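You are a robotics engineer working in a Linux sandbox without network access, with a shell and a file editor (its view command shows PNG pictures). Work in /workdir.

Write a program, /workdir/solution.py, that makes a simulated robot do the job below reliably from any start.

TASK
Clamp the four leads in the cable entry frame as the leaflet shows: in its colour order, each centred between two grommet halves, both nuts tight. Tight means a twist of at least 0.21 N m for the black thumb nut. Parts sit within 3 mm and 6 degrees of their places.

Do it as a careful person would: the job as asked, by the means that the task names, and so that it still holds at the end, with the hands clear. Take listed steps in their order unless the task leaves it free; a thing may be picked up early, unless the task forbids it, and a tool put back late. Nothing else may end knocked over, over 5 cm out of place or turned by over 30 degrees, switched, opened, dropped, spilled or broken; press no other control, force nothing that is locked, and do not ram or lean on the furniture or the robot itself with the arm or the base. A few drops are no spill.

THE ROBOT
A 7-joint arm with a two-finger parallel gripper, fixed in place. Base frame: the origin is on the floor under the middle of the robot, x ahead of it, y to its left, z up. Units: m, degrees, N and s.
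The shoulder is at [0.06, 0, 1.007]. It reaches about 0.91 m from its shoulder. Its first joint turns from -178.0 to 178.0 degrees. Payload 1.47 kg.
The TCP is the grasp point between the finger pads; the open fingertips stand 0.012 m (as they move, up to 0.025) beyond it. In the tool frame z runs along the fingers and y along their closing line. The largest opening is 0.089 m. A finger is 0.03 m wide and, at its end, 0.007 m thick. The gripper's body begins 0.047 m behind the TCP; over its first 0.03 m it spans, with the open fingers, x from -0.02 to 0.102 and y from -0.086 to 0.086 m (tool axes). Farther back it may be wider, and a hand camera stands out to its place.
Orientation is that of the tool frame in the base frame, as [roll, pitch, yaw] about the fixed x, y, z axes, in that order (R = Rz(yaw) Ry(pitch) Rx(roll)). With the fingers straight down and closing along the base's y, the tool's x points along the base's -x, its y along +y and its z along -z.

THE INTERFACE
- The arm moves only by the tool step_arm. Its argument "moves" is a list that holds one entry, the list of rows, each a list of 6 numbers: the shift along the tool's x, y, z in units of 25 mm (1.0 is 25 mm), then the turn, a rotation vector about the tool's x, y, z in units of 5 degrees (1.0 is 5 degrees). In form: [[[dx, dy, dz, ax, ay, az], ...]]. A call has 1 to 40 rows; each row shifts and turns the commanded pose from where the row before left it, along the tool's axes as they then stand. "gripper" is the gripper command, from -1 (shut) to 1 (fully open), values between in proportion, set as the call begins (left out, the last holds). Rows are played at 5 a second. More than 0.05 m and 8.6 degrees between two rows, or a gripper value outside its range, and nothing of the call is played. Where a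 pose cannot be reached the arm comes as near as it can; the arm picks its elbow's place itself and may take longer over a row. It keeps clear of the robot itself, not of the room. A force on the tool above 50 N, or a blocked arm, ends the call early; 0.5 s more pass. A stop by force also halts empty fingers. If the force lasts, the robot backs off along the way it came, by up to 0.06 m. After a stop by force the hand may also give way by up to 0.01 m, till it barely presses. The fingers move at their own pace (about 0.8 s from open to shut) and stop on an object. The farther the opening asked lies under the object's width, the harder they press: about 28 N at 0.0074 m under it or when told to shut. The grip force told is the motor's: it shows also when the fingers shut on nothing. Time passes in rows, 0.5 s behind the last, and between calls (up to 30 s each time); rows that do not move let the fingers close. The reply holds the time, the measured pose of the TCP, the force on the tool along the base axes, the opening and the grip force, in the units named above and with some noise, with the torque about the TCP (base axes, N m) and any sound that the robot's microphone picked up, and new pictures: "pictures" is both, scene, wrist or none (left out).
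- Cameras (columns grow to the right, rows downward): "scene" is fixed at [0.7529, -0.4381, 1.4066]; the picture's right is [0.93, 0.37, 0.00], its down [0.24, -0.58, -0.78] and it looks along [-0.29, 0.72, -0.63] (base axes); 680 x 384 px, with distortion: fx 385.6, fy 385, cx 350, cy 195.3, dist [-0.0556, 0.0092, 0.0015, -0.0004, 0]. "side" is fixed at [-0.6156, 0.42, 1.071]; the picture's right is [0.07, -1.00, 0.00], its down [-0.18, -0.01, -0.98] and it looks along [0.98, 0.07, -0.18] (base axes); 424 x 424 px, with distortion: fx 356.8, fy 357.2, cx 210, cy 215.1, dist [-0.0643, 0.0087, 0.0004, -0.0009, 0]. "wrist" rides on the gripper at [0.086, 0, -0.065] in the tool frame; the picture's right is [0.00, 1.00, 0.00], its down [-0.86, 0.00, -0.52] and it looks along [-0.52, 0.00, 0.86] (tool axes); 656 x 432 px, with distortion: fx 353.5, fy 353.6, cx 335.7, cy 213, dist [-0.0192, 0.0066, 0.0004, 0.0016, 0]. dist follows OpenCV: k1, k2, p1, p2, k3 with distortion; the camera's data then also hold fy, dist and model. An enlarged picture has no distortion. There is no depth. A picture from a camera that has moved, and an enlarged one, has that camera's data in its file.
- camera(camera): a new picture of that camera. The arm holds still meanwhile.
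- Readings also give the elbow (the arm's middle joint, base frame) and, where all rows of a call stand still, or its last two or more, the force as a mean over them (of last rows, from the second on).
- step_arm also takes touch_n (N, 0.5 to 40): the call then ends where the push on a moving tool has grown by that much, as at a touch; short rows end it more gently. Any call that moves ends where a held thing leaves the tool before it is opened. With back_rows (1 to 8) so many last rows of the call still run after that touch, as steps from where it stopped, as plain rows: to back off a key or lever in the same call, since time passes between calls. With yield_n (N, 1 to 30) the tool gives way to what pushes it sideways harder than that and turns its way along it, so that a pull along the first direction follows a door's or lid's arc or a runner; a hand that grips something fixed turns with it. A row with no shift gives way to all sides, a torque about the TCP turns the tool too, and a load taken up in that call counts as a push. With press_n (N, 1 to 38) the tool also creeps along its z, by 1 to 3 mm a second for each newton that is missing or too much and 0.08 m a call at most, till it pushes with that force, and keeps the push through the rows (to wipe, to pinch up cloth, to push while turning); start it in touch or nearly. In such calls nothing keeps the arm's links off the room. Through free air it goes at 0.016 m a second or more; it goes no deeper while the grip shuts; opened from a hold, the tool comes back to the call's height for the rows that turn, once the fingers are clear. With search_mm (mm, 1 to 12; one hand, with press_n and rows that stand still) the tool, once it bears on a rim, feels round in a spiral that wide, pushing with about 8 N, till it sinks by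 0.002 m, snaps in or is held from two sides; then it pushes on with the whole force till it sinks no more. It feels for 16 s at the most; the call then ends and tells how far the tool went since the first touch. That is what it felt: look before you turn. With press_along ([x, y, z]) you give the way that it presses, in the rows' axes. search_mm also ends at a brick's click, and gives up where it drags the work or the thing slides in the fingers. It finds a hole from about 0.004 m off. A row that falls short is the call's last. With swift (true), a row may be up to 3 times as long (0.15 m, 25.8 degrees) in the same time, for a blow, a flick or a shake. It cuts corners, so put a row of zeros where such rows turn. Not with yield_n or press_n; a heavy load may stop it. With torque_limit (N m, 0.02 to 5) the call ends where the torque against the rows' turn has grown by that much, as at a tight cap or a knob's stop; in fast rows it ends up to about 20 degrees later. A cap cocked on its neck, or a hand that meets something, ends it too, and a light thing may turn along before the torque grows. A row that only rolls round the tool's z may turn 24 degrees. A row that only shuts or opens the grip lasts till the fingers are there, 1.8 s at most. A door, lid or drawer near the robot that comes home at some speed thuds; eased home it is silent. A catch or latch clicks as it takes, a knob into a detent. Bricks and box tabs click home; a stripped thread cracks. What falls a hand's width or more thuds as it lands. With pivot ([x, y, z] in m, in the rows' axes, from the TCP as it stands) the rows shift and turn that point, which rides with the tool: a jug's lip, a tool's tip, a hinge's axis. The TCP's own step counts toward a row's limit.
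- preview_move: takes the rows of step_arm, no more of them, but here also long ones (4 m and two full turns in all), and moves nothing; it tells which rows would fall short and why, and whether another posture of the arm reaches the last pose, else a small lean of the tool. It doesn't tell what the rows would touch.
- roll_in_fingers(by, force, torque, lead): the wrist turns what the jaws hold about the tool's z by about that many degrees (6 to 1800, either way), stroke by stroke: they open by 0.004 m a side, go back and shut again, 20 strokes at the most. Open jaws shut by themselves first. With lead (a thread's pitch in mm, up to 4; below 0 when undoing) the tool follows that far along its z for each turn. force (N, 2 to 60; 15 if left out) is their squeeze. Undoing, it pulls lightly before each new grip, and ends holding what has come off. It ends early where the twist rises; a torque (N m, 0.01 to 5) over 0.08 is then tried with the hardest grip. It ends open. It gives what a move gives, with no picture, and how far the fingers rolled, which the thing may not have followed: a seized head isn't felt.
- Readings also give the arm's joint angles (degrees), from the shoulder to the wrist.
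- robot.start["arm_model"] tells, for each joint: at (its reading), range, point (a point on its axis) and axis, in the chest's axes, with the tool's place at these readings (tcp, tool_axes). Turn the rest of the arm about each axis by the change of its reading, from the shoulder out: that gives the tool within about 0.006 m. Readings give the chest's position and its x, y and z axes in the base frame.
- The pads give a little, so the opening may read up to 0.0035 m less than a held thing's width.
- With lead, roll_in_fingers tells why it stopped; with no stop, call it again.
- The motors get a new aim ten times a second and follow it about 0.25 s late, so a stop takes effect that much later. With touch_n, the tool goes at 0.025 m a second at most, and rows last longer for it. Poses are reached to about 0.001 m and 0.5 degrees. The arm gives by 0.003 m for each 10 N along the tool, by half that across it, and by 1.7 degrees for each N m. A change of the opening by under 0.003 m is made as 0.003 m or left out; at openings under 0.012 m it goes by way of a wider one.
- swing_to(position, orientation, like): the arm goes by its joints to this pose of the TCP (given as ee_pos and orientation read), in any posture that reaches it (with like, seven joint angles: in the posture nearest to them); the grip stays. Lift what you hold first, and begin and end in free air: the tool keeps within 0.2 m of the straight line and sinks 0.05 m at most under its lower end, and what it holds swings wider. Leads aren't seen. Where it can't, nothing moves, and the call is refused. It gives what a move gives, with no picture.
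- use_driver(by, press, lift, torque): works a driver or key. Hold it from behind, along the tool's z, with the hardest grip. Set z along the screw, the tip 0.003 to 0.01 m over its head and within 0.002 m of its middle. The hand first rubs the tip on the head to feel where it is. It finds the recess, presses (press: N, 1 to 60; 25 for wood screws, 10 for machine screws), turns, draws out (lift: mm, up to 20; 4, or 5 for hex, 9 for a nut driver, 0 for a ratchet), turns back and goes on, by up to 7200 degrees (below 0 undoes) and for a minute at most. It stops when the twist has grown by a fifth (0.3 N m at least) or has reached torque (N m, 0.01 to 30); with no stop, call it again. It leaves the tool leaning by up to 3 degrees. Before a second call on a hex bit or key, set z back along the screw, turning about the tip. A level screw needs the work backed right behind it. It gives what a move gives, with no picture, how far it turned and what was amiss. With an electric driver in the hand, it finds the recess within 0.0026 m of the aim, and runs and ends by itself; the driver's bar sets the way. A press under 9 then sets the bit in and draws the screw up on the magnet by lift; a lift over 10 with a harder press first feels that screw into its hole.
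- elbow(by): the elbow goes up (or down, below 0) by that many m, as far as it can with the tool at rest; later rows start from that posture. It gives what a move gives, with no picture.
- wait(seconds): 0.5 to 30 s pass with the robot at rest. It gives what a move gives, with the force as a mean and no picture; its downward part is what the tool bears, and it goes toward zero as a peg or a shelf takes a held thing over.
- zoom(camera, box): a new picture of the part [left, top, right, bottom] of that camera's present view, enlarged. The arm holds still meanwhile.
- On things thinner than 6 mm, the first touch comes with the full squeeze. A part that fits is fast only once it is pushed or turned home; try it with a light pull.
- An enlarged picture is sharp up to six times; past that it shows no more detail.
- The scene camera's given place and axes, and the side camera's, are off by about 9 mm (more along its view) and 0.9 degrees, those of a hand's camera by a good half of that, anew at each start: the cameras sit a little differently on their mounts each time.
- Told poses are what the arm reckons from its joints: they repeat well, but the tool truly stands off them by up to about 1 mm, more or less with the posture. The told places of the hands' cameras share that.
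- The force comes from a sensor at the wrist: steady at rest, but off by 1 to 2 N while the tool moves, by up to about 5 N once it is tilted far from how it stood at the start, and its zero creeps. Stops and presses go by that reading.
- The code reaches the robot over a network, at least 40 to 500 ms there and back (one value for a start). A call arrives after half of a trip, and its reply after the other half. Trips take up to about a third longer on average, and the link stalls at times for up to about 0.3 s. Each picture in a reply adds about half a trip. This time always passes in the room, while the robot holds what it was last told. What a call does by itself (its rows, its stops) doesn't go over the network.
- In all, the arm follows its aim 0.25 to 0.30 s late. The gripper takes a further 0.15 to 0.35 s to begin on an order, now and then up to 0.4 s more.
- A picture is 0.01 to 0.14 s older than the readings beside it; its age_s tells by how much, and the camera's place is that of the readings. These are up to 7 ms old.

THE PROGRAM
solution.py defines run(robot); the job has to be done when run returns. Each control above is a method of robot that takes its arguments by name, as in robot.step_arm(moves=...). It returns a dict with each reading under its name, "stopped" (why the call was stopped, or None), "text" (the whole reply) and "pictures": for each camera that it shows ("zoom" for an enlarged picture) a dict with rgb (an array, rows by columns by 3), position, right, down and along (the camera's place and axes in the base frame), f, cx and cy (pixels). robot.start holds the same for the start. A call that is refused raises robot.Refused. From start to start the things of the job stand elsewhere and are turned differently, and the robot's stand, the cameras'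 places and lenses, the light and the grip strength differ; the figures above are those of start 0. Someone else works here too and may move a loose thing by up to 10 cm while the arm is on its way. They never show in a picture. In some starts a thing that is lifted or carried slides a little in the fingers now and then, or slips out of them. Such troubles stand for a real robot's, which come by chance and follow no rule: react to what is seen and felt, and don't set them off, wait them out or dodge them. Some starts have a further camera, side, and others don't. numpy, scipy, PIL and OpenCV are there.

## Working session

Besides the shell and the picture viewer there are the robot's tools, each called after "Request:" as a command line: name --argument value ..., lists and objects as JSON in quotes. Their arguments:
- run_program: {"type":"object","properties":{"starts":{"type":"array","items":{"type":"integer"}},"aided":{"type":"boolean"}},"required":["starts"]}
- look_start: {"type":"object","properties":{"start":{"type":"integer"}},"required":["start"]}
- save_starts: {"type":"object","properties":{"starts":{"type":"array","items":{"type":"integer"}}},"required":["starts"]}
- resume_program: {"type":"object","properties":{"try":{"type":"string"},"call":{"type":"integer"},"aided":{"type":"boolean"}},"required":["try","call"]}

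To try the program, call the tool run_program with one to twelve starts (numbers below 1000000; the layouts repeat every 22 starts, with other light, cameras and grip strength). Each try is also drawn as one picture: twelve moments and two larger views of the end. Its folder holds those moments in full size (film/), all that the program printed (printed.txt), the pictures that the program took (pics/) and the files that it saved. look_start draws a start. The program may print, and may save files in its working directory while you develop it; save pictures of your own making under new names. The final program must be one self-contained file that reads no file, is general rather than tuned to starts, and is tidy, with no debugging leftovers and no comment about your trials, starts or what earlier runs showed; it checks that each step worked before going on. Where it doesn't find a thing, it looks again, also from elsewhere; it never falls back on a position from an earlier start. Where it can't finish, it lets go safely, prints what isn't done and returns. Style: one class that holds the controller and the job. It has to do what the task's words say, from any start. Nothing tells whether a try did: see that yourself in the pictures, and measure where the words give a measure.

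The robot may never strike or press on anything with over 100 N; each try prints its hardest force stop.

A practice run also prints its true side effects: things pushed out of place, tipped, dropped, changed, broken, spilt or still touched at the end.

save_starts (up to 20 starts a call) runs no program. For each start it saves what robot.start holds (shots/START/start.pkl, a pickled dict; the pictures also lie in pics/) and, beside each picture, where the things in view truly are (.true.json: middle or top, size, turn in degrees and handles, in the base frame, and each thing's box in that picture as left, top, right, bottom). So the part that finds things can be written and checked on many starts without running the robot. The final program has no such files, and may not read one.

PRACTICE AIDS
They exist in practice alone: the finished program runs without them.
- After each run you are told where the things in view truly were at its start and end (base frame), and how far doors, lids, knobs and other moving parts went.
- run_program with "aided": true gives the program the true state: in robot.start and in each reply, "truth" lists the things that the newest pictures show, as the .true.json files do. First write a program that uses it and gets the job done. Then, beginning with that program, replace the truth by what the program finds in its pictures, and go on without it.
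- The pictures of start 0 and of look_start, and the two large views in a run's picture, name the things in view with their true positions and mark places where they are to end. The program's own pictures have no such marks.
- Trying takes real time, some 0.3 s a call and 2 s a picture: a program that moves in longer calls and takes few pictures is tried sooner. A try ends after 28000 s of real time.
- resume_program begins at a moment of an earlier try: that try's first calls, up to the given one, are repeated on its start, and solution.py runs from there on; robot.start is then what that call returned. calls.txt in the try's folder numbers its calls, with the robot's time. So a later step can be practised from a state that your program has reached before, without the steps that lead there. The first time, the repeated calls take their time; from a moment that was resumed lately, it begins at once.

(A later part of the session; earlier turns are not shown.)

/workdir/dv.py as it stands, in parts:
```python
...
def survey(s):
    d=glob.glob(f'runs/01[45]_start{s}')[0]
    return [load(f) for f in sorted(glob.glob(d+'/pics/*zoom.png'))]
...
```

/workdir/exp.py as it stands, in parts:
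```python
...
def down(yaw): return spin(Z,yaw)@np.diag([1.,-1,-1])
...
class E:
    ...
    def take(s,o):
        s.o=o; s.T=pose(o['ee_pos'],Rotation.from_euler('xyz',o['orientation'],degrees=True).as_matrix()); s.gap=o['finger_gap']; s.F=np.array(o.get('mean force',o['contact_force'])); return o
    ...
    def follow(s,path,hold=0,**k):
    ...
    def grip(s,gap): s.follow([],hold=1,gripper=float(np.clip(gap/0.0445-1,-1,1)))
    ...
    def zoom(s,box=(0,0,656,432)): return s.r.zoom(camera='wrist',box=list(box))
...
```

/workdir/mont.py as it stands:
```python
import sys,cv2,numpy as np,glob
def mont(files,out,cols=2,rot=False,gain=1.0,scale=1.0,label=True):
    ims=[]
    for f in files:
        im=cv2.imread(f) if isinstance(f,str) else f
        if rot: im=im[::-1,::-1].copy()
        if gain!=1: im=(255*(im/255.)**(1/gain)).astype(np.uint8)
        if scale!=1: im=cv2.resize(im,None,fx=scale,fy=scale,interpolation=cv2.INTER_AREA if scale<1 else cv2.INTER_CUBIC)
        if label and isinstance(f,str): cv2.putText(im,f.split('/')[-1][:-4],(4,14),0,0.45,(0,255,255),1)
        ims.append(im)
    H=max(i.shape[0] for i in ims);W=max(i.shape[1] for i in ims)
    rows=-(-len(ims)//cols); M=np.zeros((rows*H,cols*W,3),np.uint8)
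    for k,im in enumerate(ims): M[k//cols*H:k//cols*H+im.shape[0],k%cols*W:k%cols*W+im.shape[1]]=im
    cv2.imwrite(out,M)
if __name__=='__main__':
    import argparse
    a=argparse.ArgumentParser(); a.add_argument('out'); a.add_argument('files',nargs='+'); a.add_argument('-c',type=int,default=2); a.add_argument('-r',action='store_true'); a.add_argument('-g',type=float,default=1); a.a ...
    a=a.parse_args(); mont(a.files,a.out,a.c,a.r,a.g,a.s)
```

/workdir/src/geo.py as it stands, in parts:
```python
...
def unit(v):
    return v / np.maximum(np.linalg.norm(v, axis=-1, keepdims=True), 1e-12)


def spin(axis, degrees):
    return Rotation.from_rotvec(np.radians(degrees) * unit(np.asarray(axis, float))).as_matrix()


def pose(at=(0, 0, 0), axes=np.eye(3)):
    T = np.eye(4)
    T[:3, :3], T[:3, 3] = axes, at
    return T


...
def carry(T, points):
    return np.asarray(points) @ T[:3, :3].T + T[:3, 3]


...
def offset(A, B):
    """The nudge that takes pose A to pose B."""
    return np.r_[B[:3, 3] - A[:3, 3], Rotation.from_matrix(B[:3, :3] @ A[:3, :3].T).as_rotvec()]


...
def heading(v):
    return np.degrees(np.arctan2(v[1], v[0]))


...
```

View /workdir/tmp/a.png

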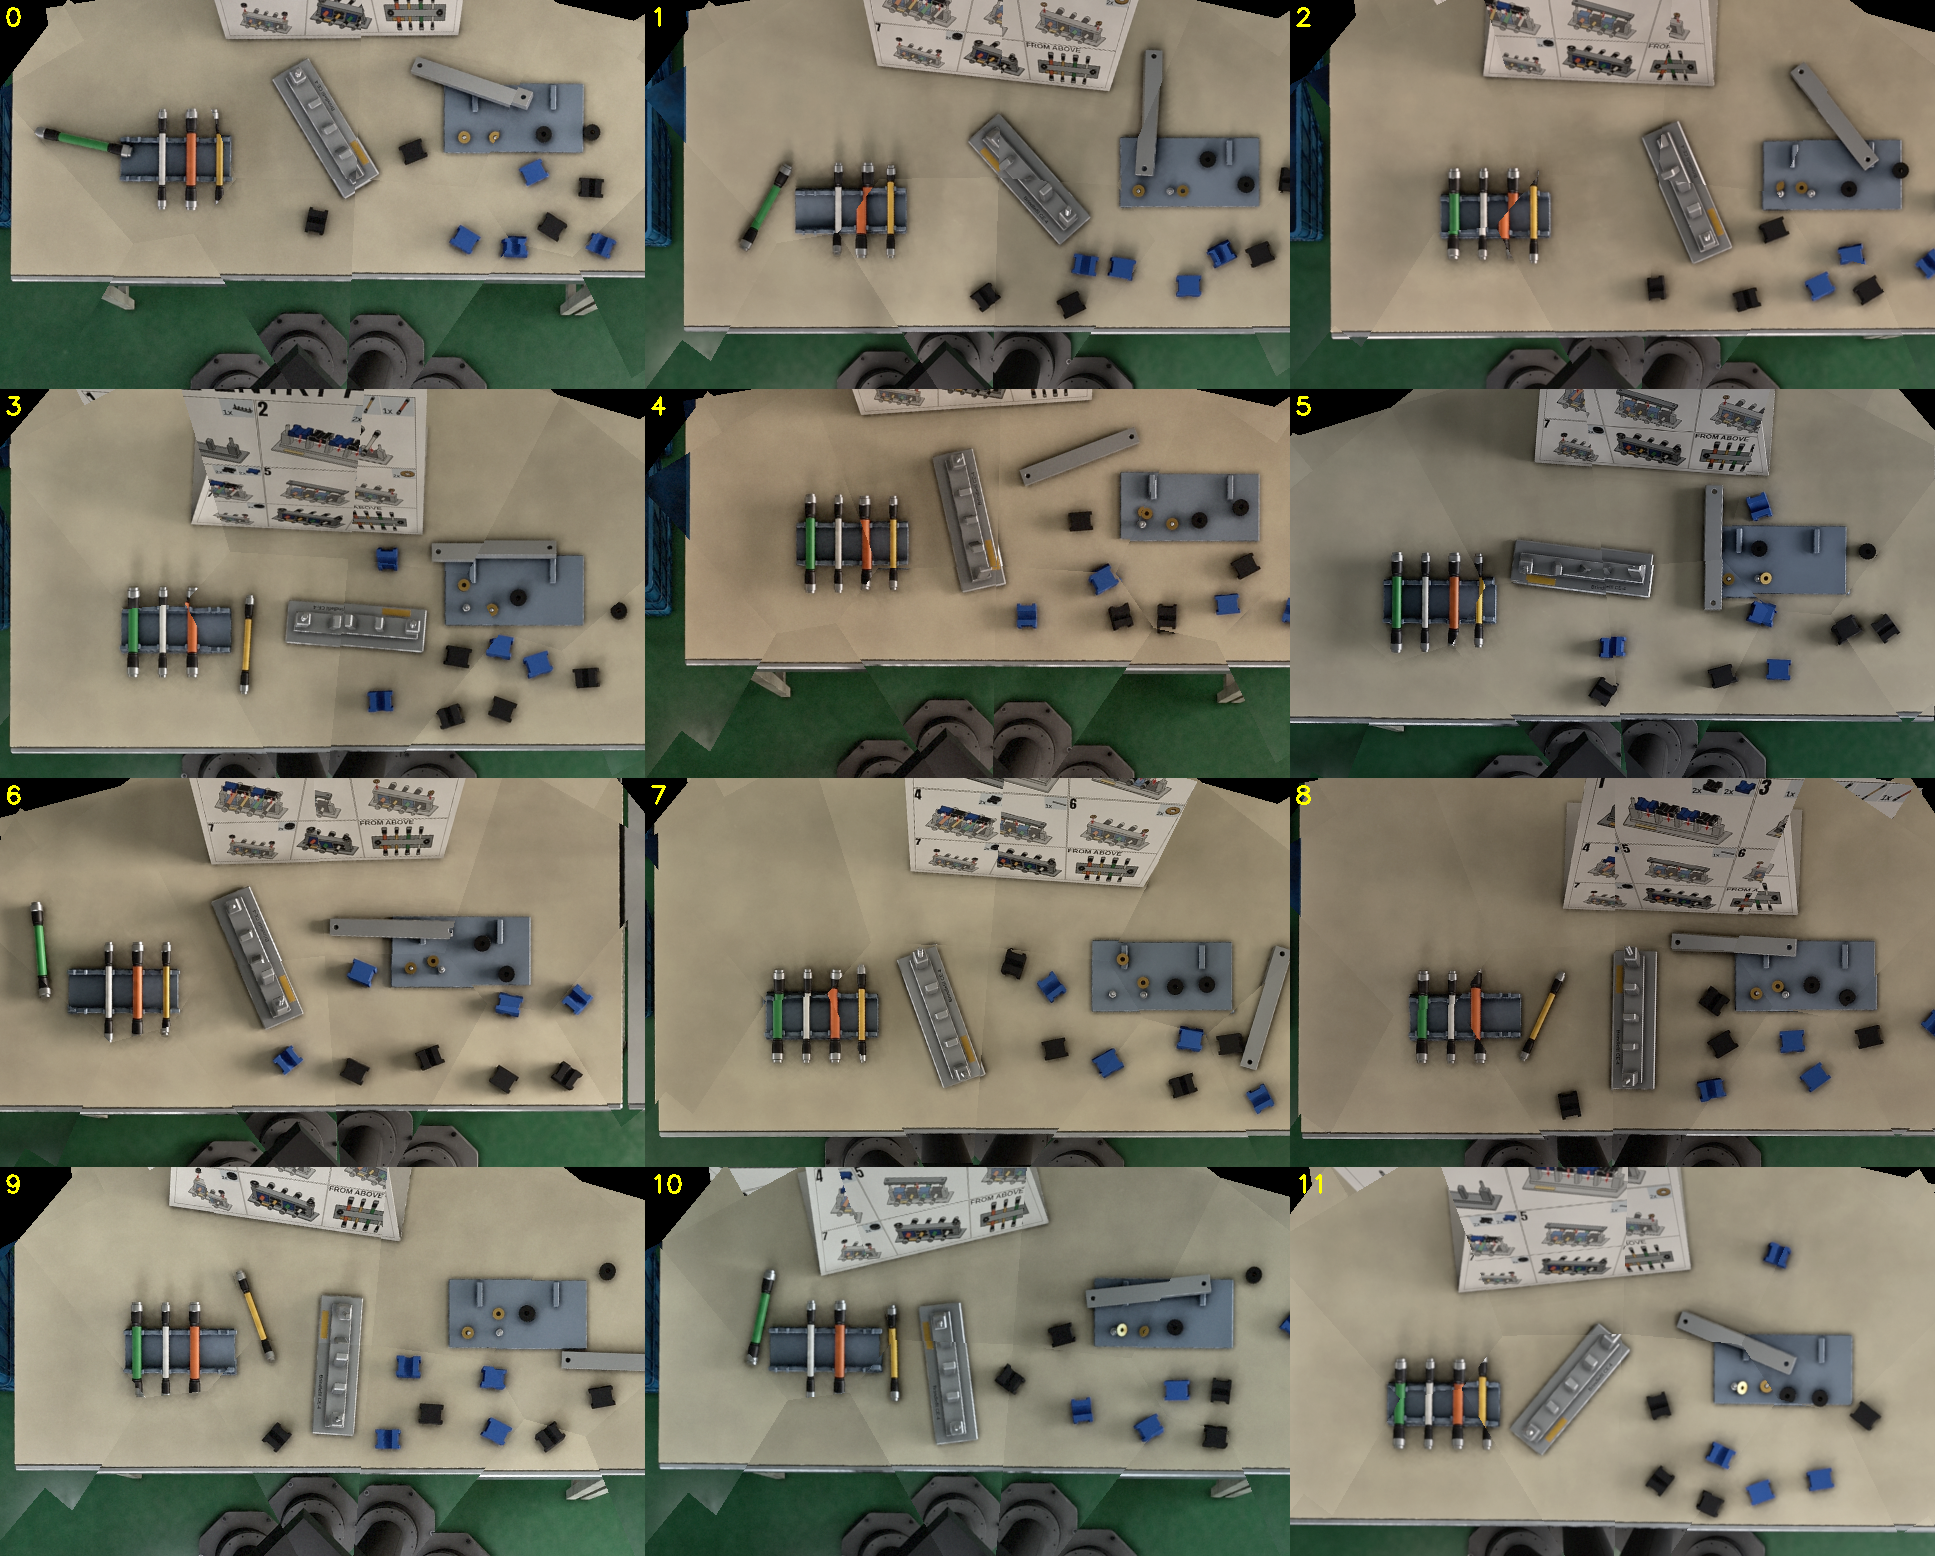

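View /workdir/tmp/b.png

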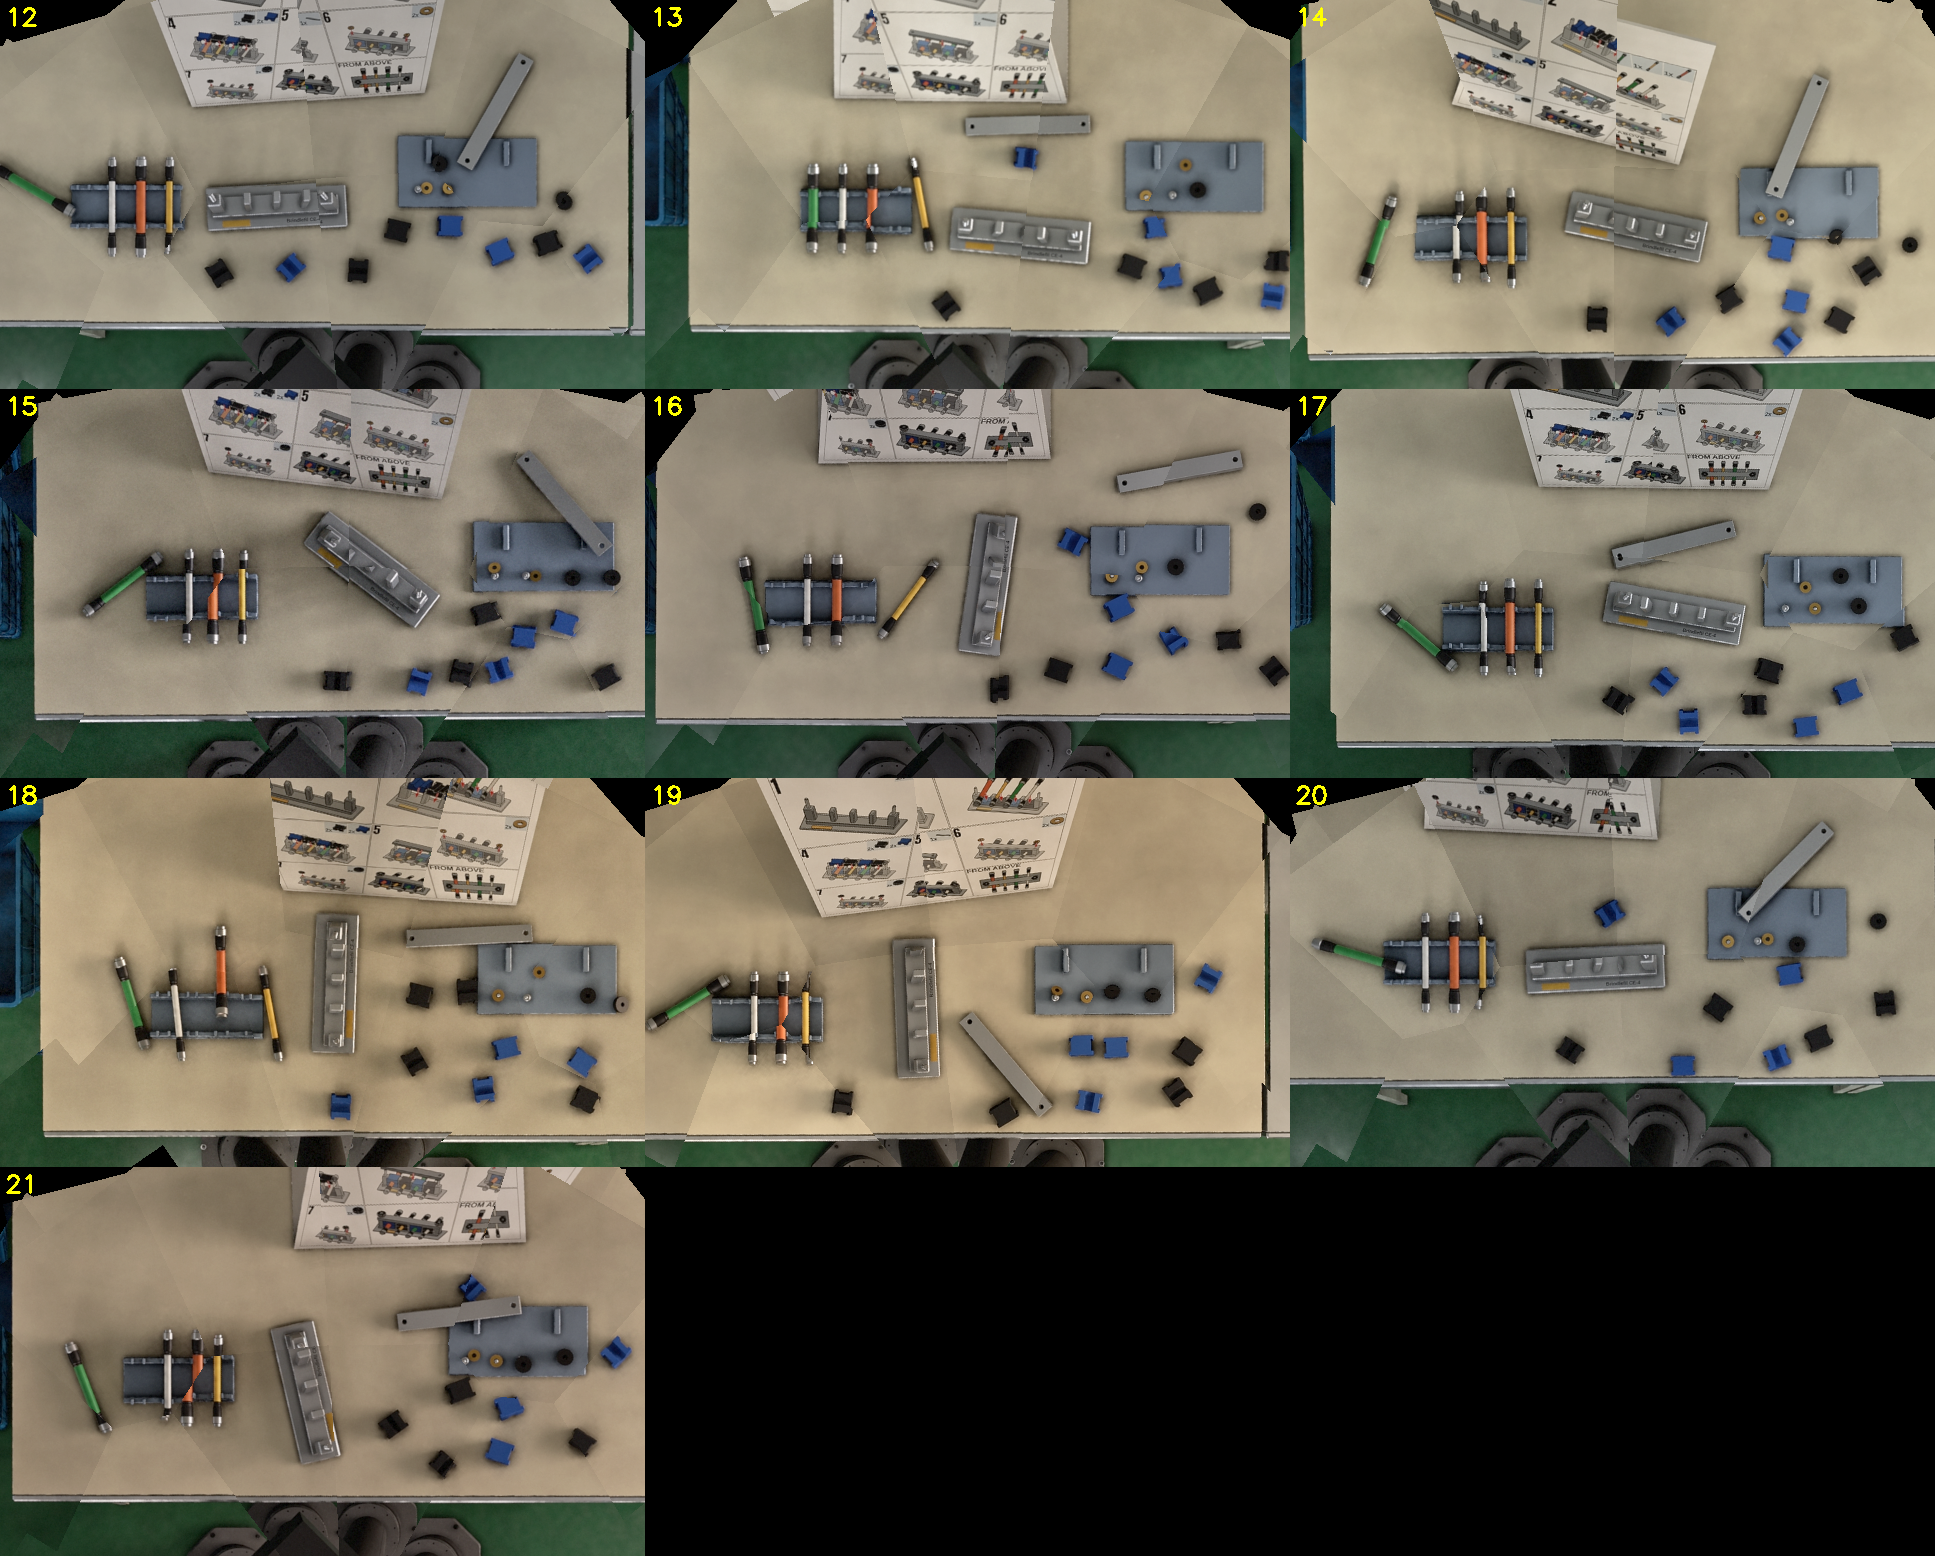

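```bash
cd /workdir
cat > src/kin.py <<'EOF'


# ---------------------------------------------------------------- the arm's geometry

def read_chain(start):
    """The joint axes and the tool's pose at one set of joint readings, in the base frame."""
    model = start["arm_model"]
    chest = pose(start["chest position"], Rotation.from_matrix(np.transpose(start["chest axes"])).as_matrix())
    tool = pose(model["tcp"], Rotation.from_matrix(np.transpose(model["tool_axes"])).as_matrix())
    axes = unit(np.array(model["axis"]) @ chest[:3, :3].T)
    return Record(at=np.array(model["at"]), range=np.array(model["range"]), tool=chest @ tool, axes=axes,
                  points=carry(chest, model["point"]), shoulder=carry(chest, model["point"][0]))


def forward(chain, joints):
    """The tool's pose, and each joint's point and axis, at these joint angles."""
    turns = Rotation.from_rotvec(chain.axes * np.radians(joints - chain.at)[:, None]).as_matrix()
    R, t = np.eye(3), np.zeros(3)
    points, axes = np.empty((7, 3)), np.empty((7, 3))
    for i, (turn, point) in enumerate(zip(turns, chain.points)):
        points[i], axes[i] = R @ point + t, R @ chain.axes[i]
        R = R @ turn
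        t = points[i] - R @ point
    return pose(t, R) @ chain.tool, points, axes


def fingers_down(yaw):
    """Tool axes with the fingers straight down and the camera towards this heading."""
    return spin(Z, yaw) @ np.diag([1.0, -1.0, -1.0])


def posture(chain, T):
    """Elbow-up joint angles for a tool pose, well inside the joints' ranges, or None."""
    out = T[:3, 3] - chain.shoulder
    roll = (heading(out) - heading(T[:3, 0] - T[2, 0] * T[:3, 2] / min(T[2, 2] - 1, -0.1)) + 180) % 360 - 180
    q = np.array([heading(out), 10, 0, 100, 0, 60, roll], float)
    keep_straight = np.diag([0, 0, 1, 0, 0.3, 0, 0]) * 1e-6
    for _ in range(25):
        tool, points, axes = forward(chain, q)
        miss = offset(tool, T) * [1, 1, 1, 0.3, 0.3, 0.3]
        J = np.vstack([np.cross(axes, tool[:3, 3] - points).T, 0.3 * axes.T])
        step = np.degrees(np.linalg.solve(J.T @ J + keep_straight + 1e-8 * np.eye(7),
                                          J.T @ miss - keep_straight @ np.radians(q)))
        q += step * min(1, 25 / max(np.abs(step).max(), 1e-9))
        if q[3] < 15:
            return None
        if np.abs(step).max() < 0.05:
            break
    q[6] = (q[6] + 180) % 360 - 180
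    free = np.all(q > chain.range[:, 0] + 8) and np.all(q < chain.range[:, 1] - 5)
    return q if free and np.linalg.norm(miss) < 0.3 * MM and q[3] > 36 and abs(q[2]) < 45 else None
EOF
cat >> exp.py <<'EOF'
exec(open('/workdir/src/kin.py').read())
CAM=pose([0.086,0,-0.064],np.c_[[0,1,0],[-0.8558,0,-0.5173],[-0.5173,0,0.8558]])
def swing(e,T):
    if not hasattr(e,'chain'): e.chain=read_chain(e.r.start)
    q=posture(e.chain,T)
    if q is None: print('no ik'); return False
    e.take(e.r.swing_to(position=T[:3,3].tolist(),orientation=Rotation.from_matrix(T[:3,:3]).as_euler('xyz',degrees=True).tolist(),like=q.tolist())); e.aim=T.copy(); e.q=q
    return True
def viewpose(P,dist,R):
    return pose(np.array(P)-R@CAM[:3,2]*dist-R@CAM[:3,3],R)
EOF
cat > solution.py <<'EOF'
import sys; sys.path.insert(0,'/workdir')
from exp import *
import time
def run(robot):
    e=E(robot)
    def look(P,yaw,tilt,dist,halves):
        t=time.time()
        if not swing(e,viewpose(P,dist,down(yaw)@spin(Y,tilt))): return
        print(e.o['time_s'],e.q.round(1),(e.q-e.o['joint angles']).round(1))
        for h in halves: e.zoom((335-h,213-h*.66,335+h,213+h*.66))
    def w(x,y,z): return spin(Z,45)@[x,y,z]
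    T=w(0.587,-0.25,0.75)
    for yaw,tilt in ((45,31),(45,0),(-45,0),(135,-10)): look(T,yaw,tilt,0.3,[170])
    N=[0.6235,0.154,0.752]
    for yaw,tilt in ((15,20),(15,-10),(105,0)): look(N,yaw,tilt,0.2,[55])
    B=[0.537,0.358,0.756]
    for yaw,tilt in ((45,31),(135,0),(45,0)): look(B,yaw,tilt,0.28,[180])
    K=w(0.52,0.36,0.75)
    for yaw,tilt in ((45,31),(45,0),(135,0),(-45,0)): look(K,yaw,tilt,0.28,[170])
    for y in (0.1,-0.1): look(w(0.82,y,0.85),225-y*150,-5,0.40,[300])
    swing(e,pose([0.40,0.235,0.82],down(-20)))
    for gap in (0.089,0.034):
        e.grip(gap); e.follow([],hold=3); print(e.gap)
        for b in ((30,240,320,432),(350,240,640,432)) if gap>.05 else ((190,240,480,432),): e.zoom(b)
EOF
```

```text
(no output)
```

Request:
run_program --starts '[6]'

```text
start 6: the program ran to its end; ended at 50 s after 36 calls; force stops 0; side effects: none; picture: runs/016_start6/film.png
truly, at the start (base frame, m): cable entry frame middle [0.327, 0.493, 0.782], turned 68.0 degrees; orange sample lead middle [0.131, 0.605, 0.765], turned -45.0 degrees; blue grommet half middle [0.236, 0.324, 0.749], turned 174.0 degrees; blue grommet half middle [0.588, 0.11, 0.749], turned -57.0 degrees; yellow sample lead middle [0.166, 0.569, 0.763], turned -45.0 degrees; black grommet half middle [0.42, 0.144, 0.749], turned -24.0 degrees; black grommet half middle [0.484, 0.021, 0.749], turned -77.0 degrees; green sample lead middle [0.058, 0.779, 0.751], turned -40.0 degrees; blue grommet half middle [0.68, 0.029, 0.749], turned -176.0 degrees; blue grommet half middle [0.441, 0.338, 0.749], turned -67.0 degrees; white sample lead middle [0.095, 0.64, 0.763], turned -45.0 degrees; black grommet half middle [0.569, -0.055, 0.749], turned 100.0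 degrees; black grommet half middle [0.307, 0.221, 0.749], turned -71.0 degrees; clamp bar middle [0.537, 0.358, 0.756], turned -46.0 degrees; brass washer middle [0.507, 0.281, 0.756], turned -137.0 degrees; brass washer middle [0.548, 0.263, 0.747], turned -141.0 degrees
truly, at the end (base frame, m): cable entry frame middle [0.327, 0.493, 0.782], turned 68.0 degrees; orange sample lead middle [0.131, 0.605, 0.765], turned -45.0 degrees; blue grommet half middle [0.236, 0.324, 0.749], turned 174.0 degrees; blue grommet half middle [0.588, 0.11, 0.749], turned -57.0 degrees; yellow sample lead middle [0.166, 0.569, 0.763], turned -45.0 degrees; black grommet half middle [0.42, 0.144, 0.749], turned -24.0 degrees; black grommet half middle [0.484, 0.021, 0.749], turned -77.0 degrees; green sample lead middle [0.058, 0.779, 0.751], turned -40.0 degrees; blue grommet half middle [0.68, 0.029, 0.749], turned -176.0 degrees; blue grommet half middle [0.441, 0.338, 0.749], turned -67.0 degrees; white sample lead middle [0.095, 0.64, 0.763], turned -45.0 degrees; black grommet half middle [0.569, -0.055, 0.749], turned 100.0 degrees; black grommet half middle [0.307, 0.221, 0.749], turned -71.0 degrees; clamp bar middle [0.537, 0.358, 0.756], turned -46.0 degrees; brass washer middle [0.507, 0.281, 0.756], turned -137.0 degrees; brass washer middle [0.548, 0.263, 0.747], turned -141.0 degrees
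2.9 [ 20.7   0.6   0.2 129.6  31.   24.1 -49.7] [-4.4  0.   4.3  0.   0.2  0.  -0.2]
5.3 [ 26.3  37.8  -0.   67.6  -0.   74.6 -18.7] [ 0.4 -0.1 -0.6  0.   0.2 -0.  -0.2]
8.1 [18.  28.8 -0.  81.9 -0.  69.3 63. ] [-0.5  0.2  0.5 -0.5 -0.3  0.4  0. ]
13.1 [ 38.6  17.1  -1.1 102.4 -11.1  59.7 -91.9] [ 4.1 -0.2 -4.6  0.3  1.7 -0.5 -1.1]
16.0 [ 15.3  15.2  -0.  124.5  -0.2  20.3   0.5] [-0.3  0.   0.2  0.   0.5  0.1 -0.5]
18.2 [15.2 44.7  0.  69.1  0.  76.2  0.2] [ 0.  -0.1 -0.1  0.2  0.2 -0.2 -0.2]
21.1 [ 17.   28.1  -0.   97.2  -0.   54.7 -88. ] [ 1.9 -0.  -2.2  0.   1.3 -0.  -0.8]
23.4 [ 35.7   3.1   0.8 131.3  16.4  15.5 -23.2] [ 5.  -0.1 -5.1 -0.   1.7  0.  -1.5]
25.9 [ 42.5  25.   -0.   89.6  -0.   65.4 -92.5] [ 1.6  0.3 -1.9 -0.4  0.8  0.4 -0.4]
28.7 [37.6 39.9 -0.  66.1 -0.  74.  -7.4] [ 0.2 -0.  -0.3  0.   0.2  0.  -0.3]
31.6 [ 96.6  14.   -3.8 113.4 -37.7  37.1  75.5] [ 3.1 -0.  -3.3  0.1  0.9 -0.2 -0.6]
33.8 [81.9 44.7 -0.  59.  -0.  76.3 36.9] [-0.2  0.1  0.3 -0.2 -0.1  0.1 -0. ]
36.5 [ 89.   42.6  -0.   62.5  -0.   74.9 -46. ] [ 1.5 -0.1 -2.5  0.1  1.9 -0.1 -0.8]
40.9 [ 80.7  24.7  -0.   91.   -0.   64.3 125.7] [ 0.2  0.1 -0.2 -0.2 -0.   0.2  0. ]
no ik
no ik
0.0888
0.0336
```

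```bash
cd /workdir; f=(runs/016_start6/pics/*zoom.png); python3 mont.py tmp/a.png ${f[@]} -c 5 -g 1.6 -s 0.55
```

```text
(no output)
```

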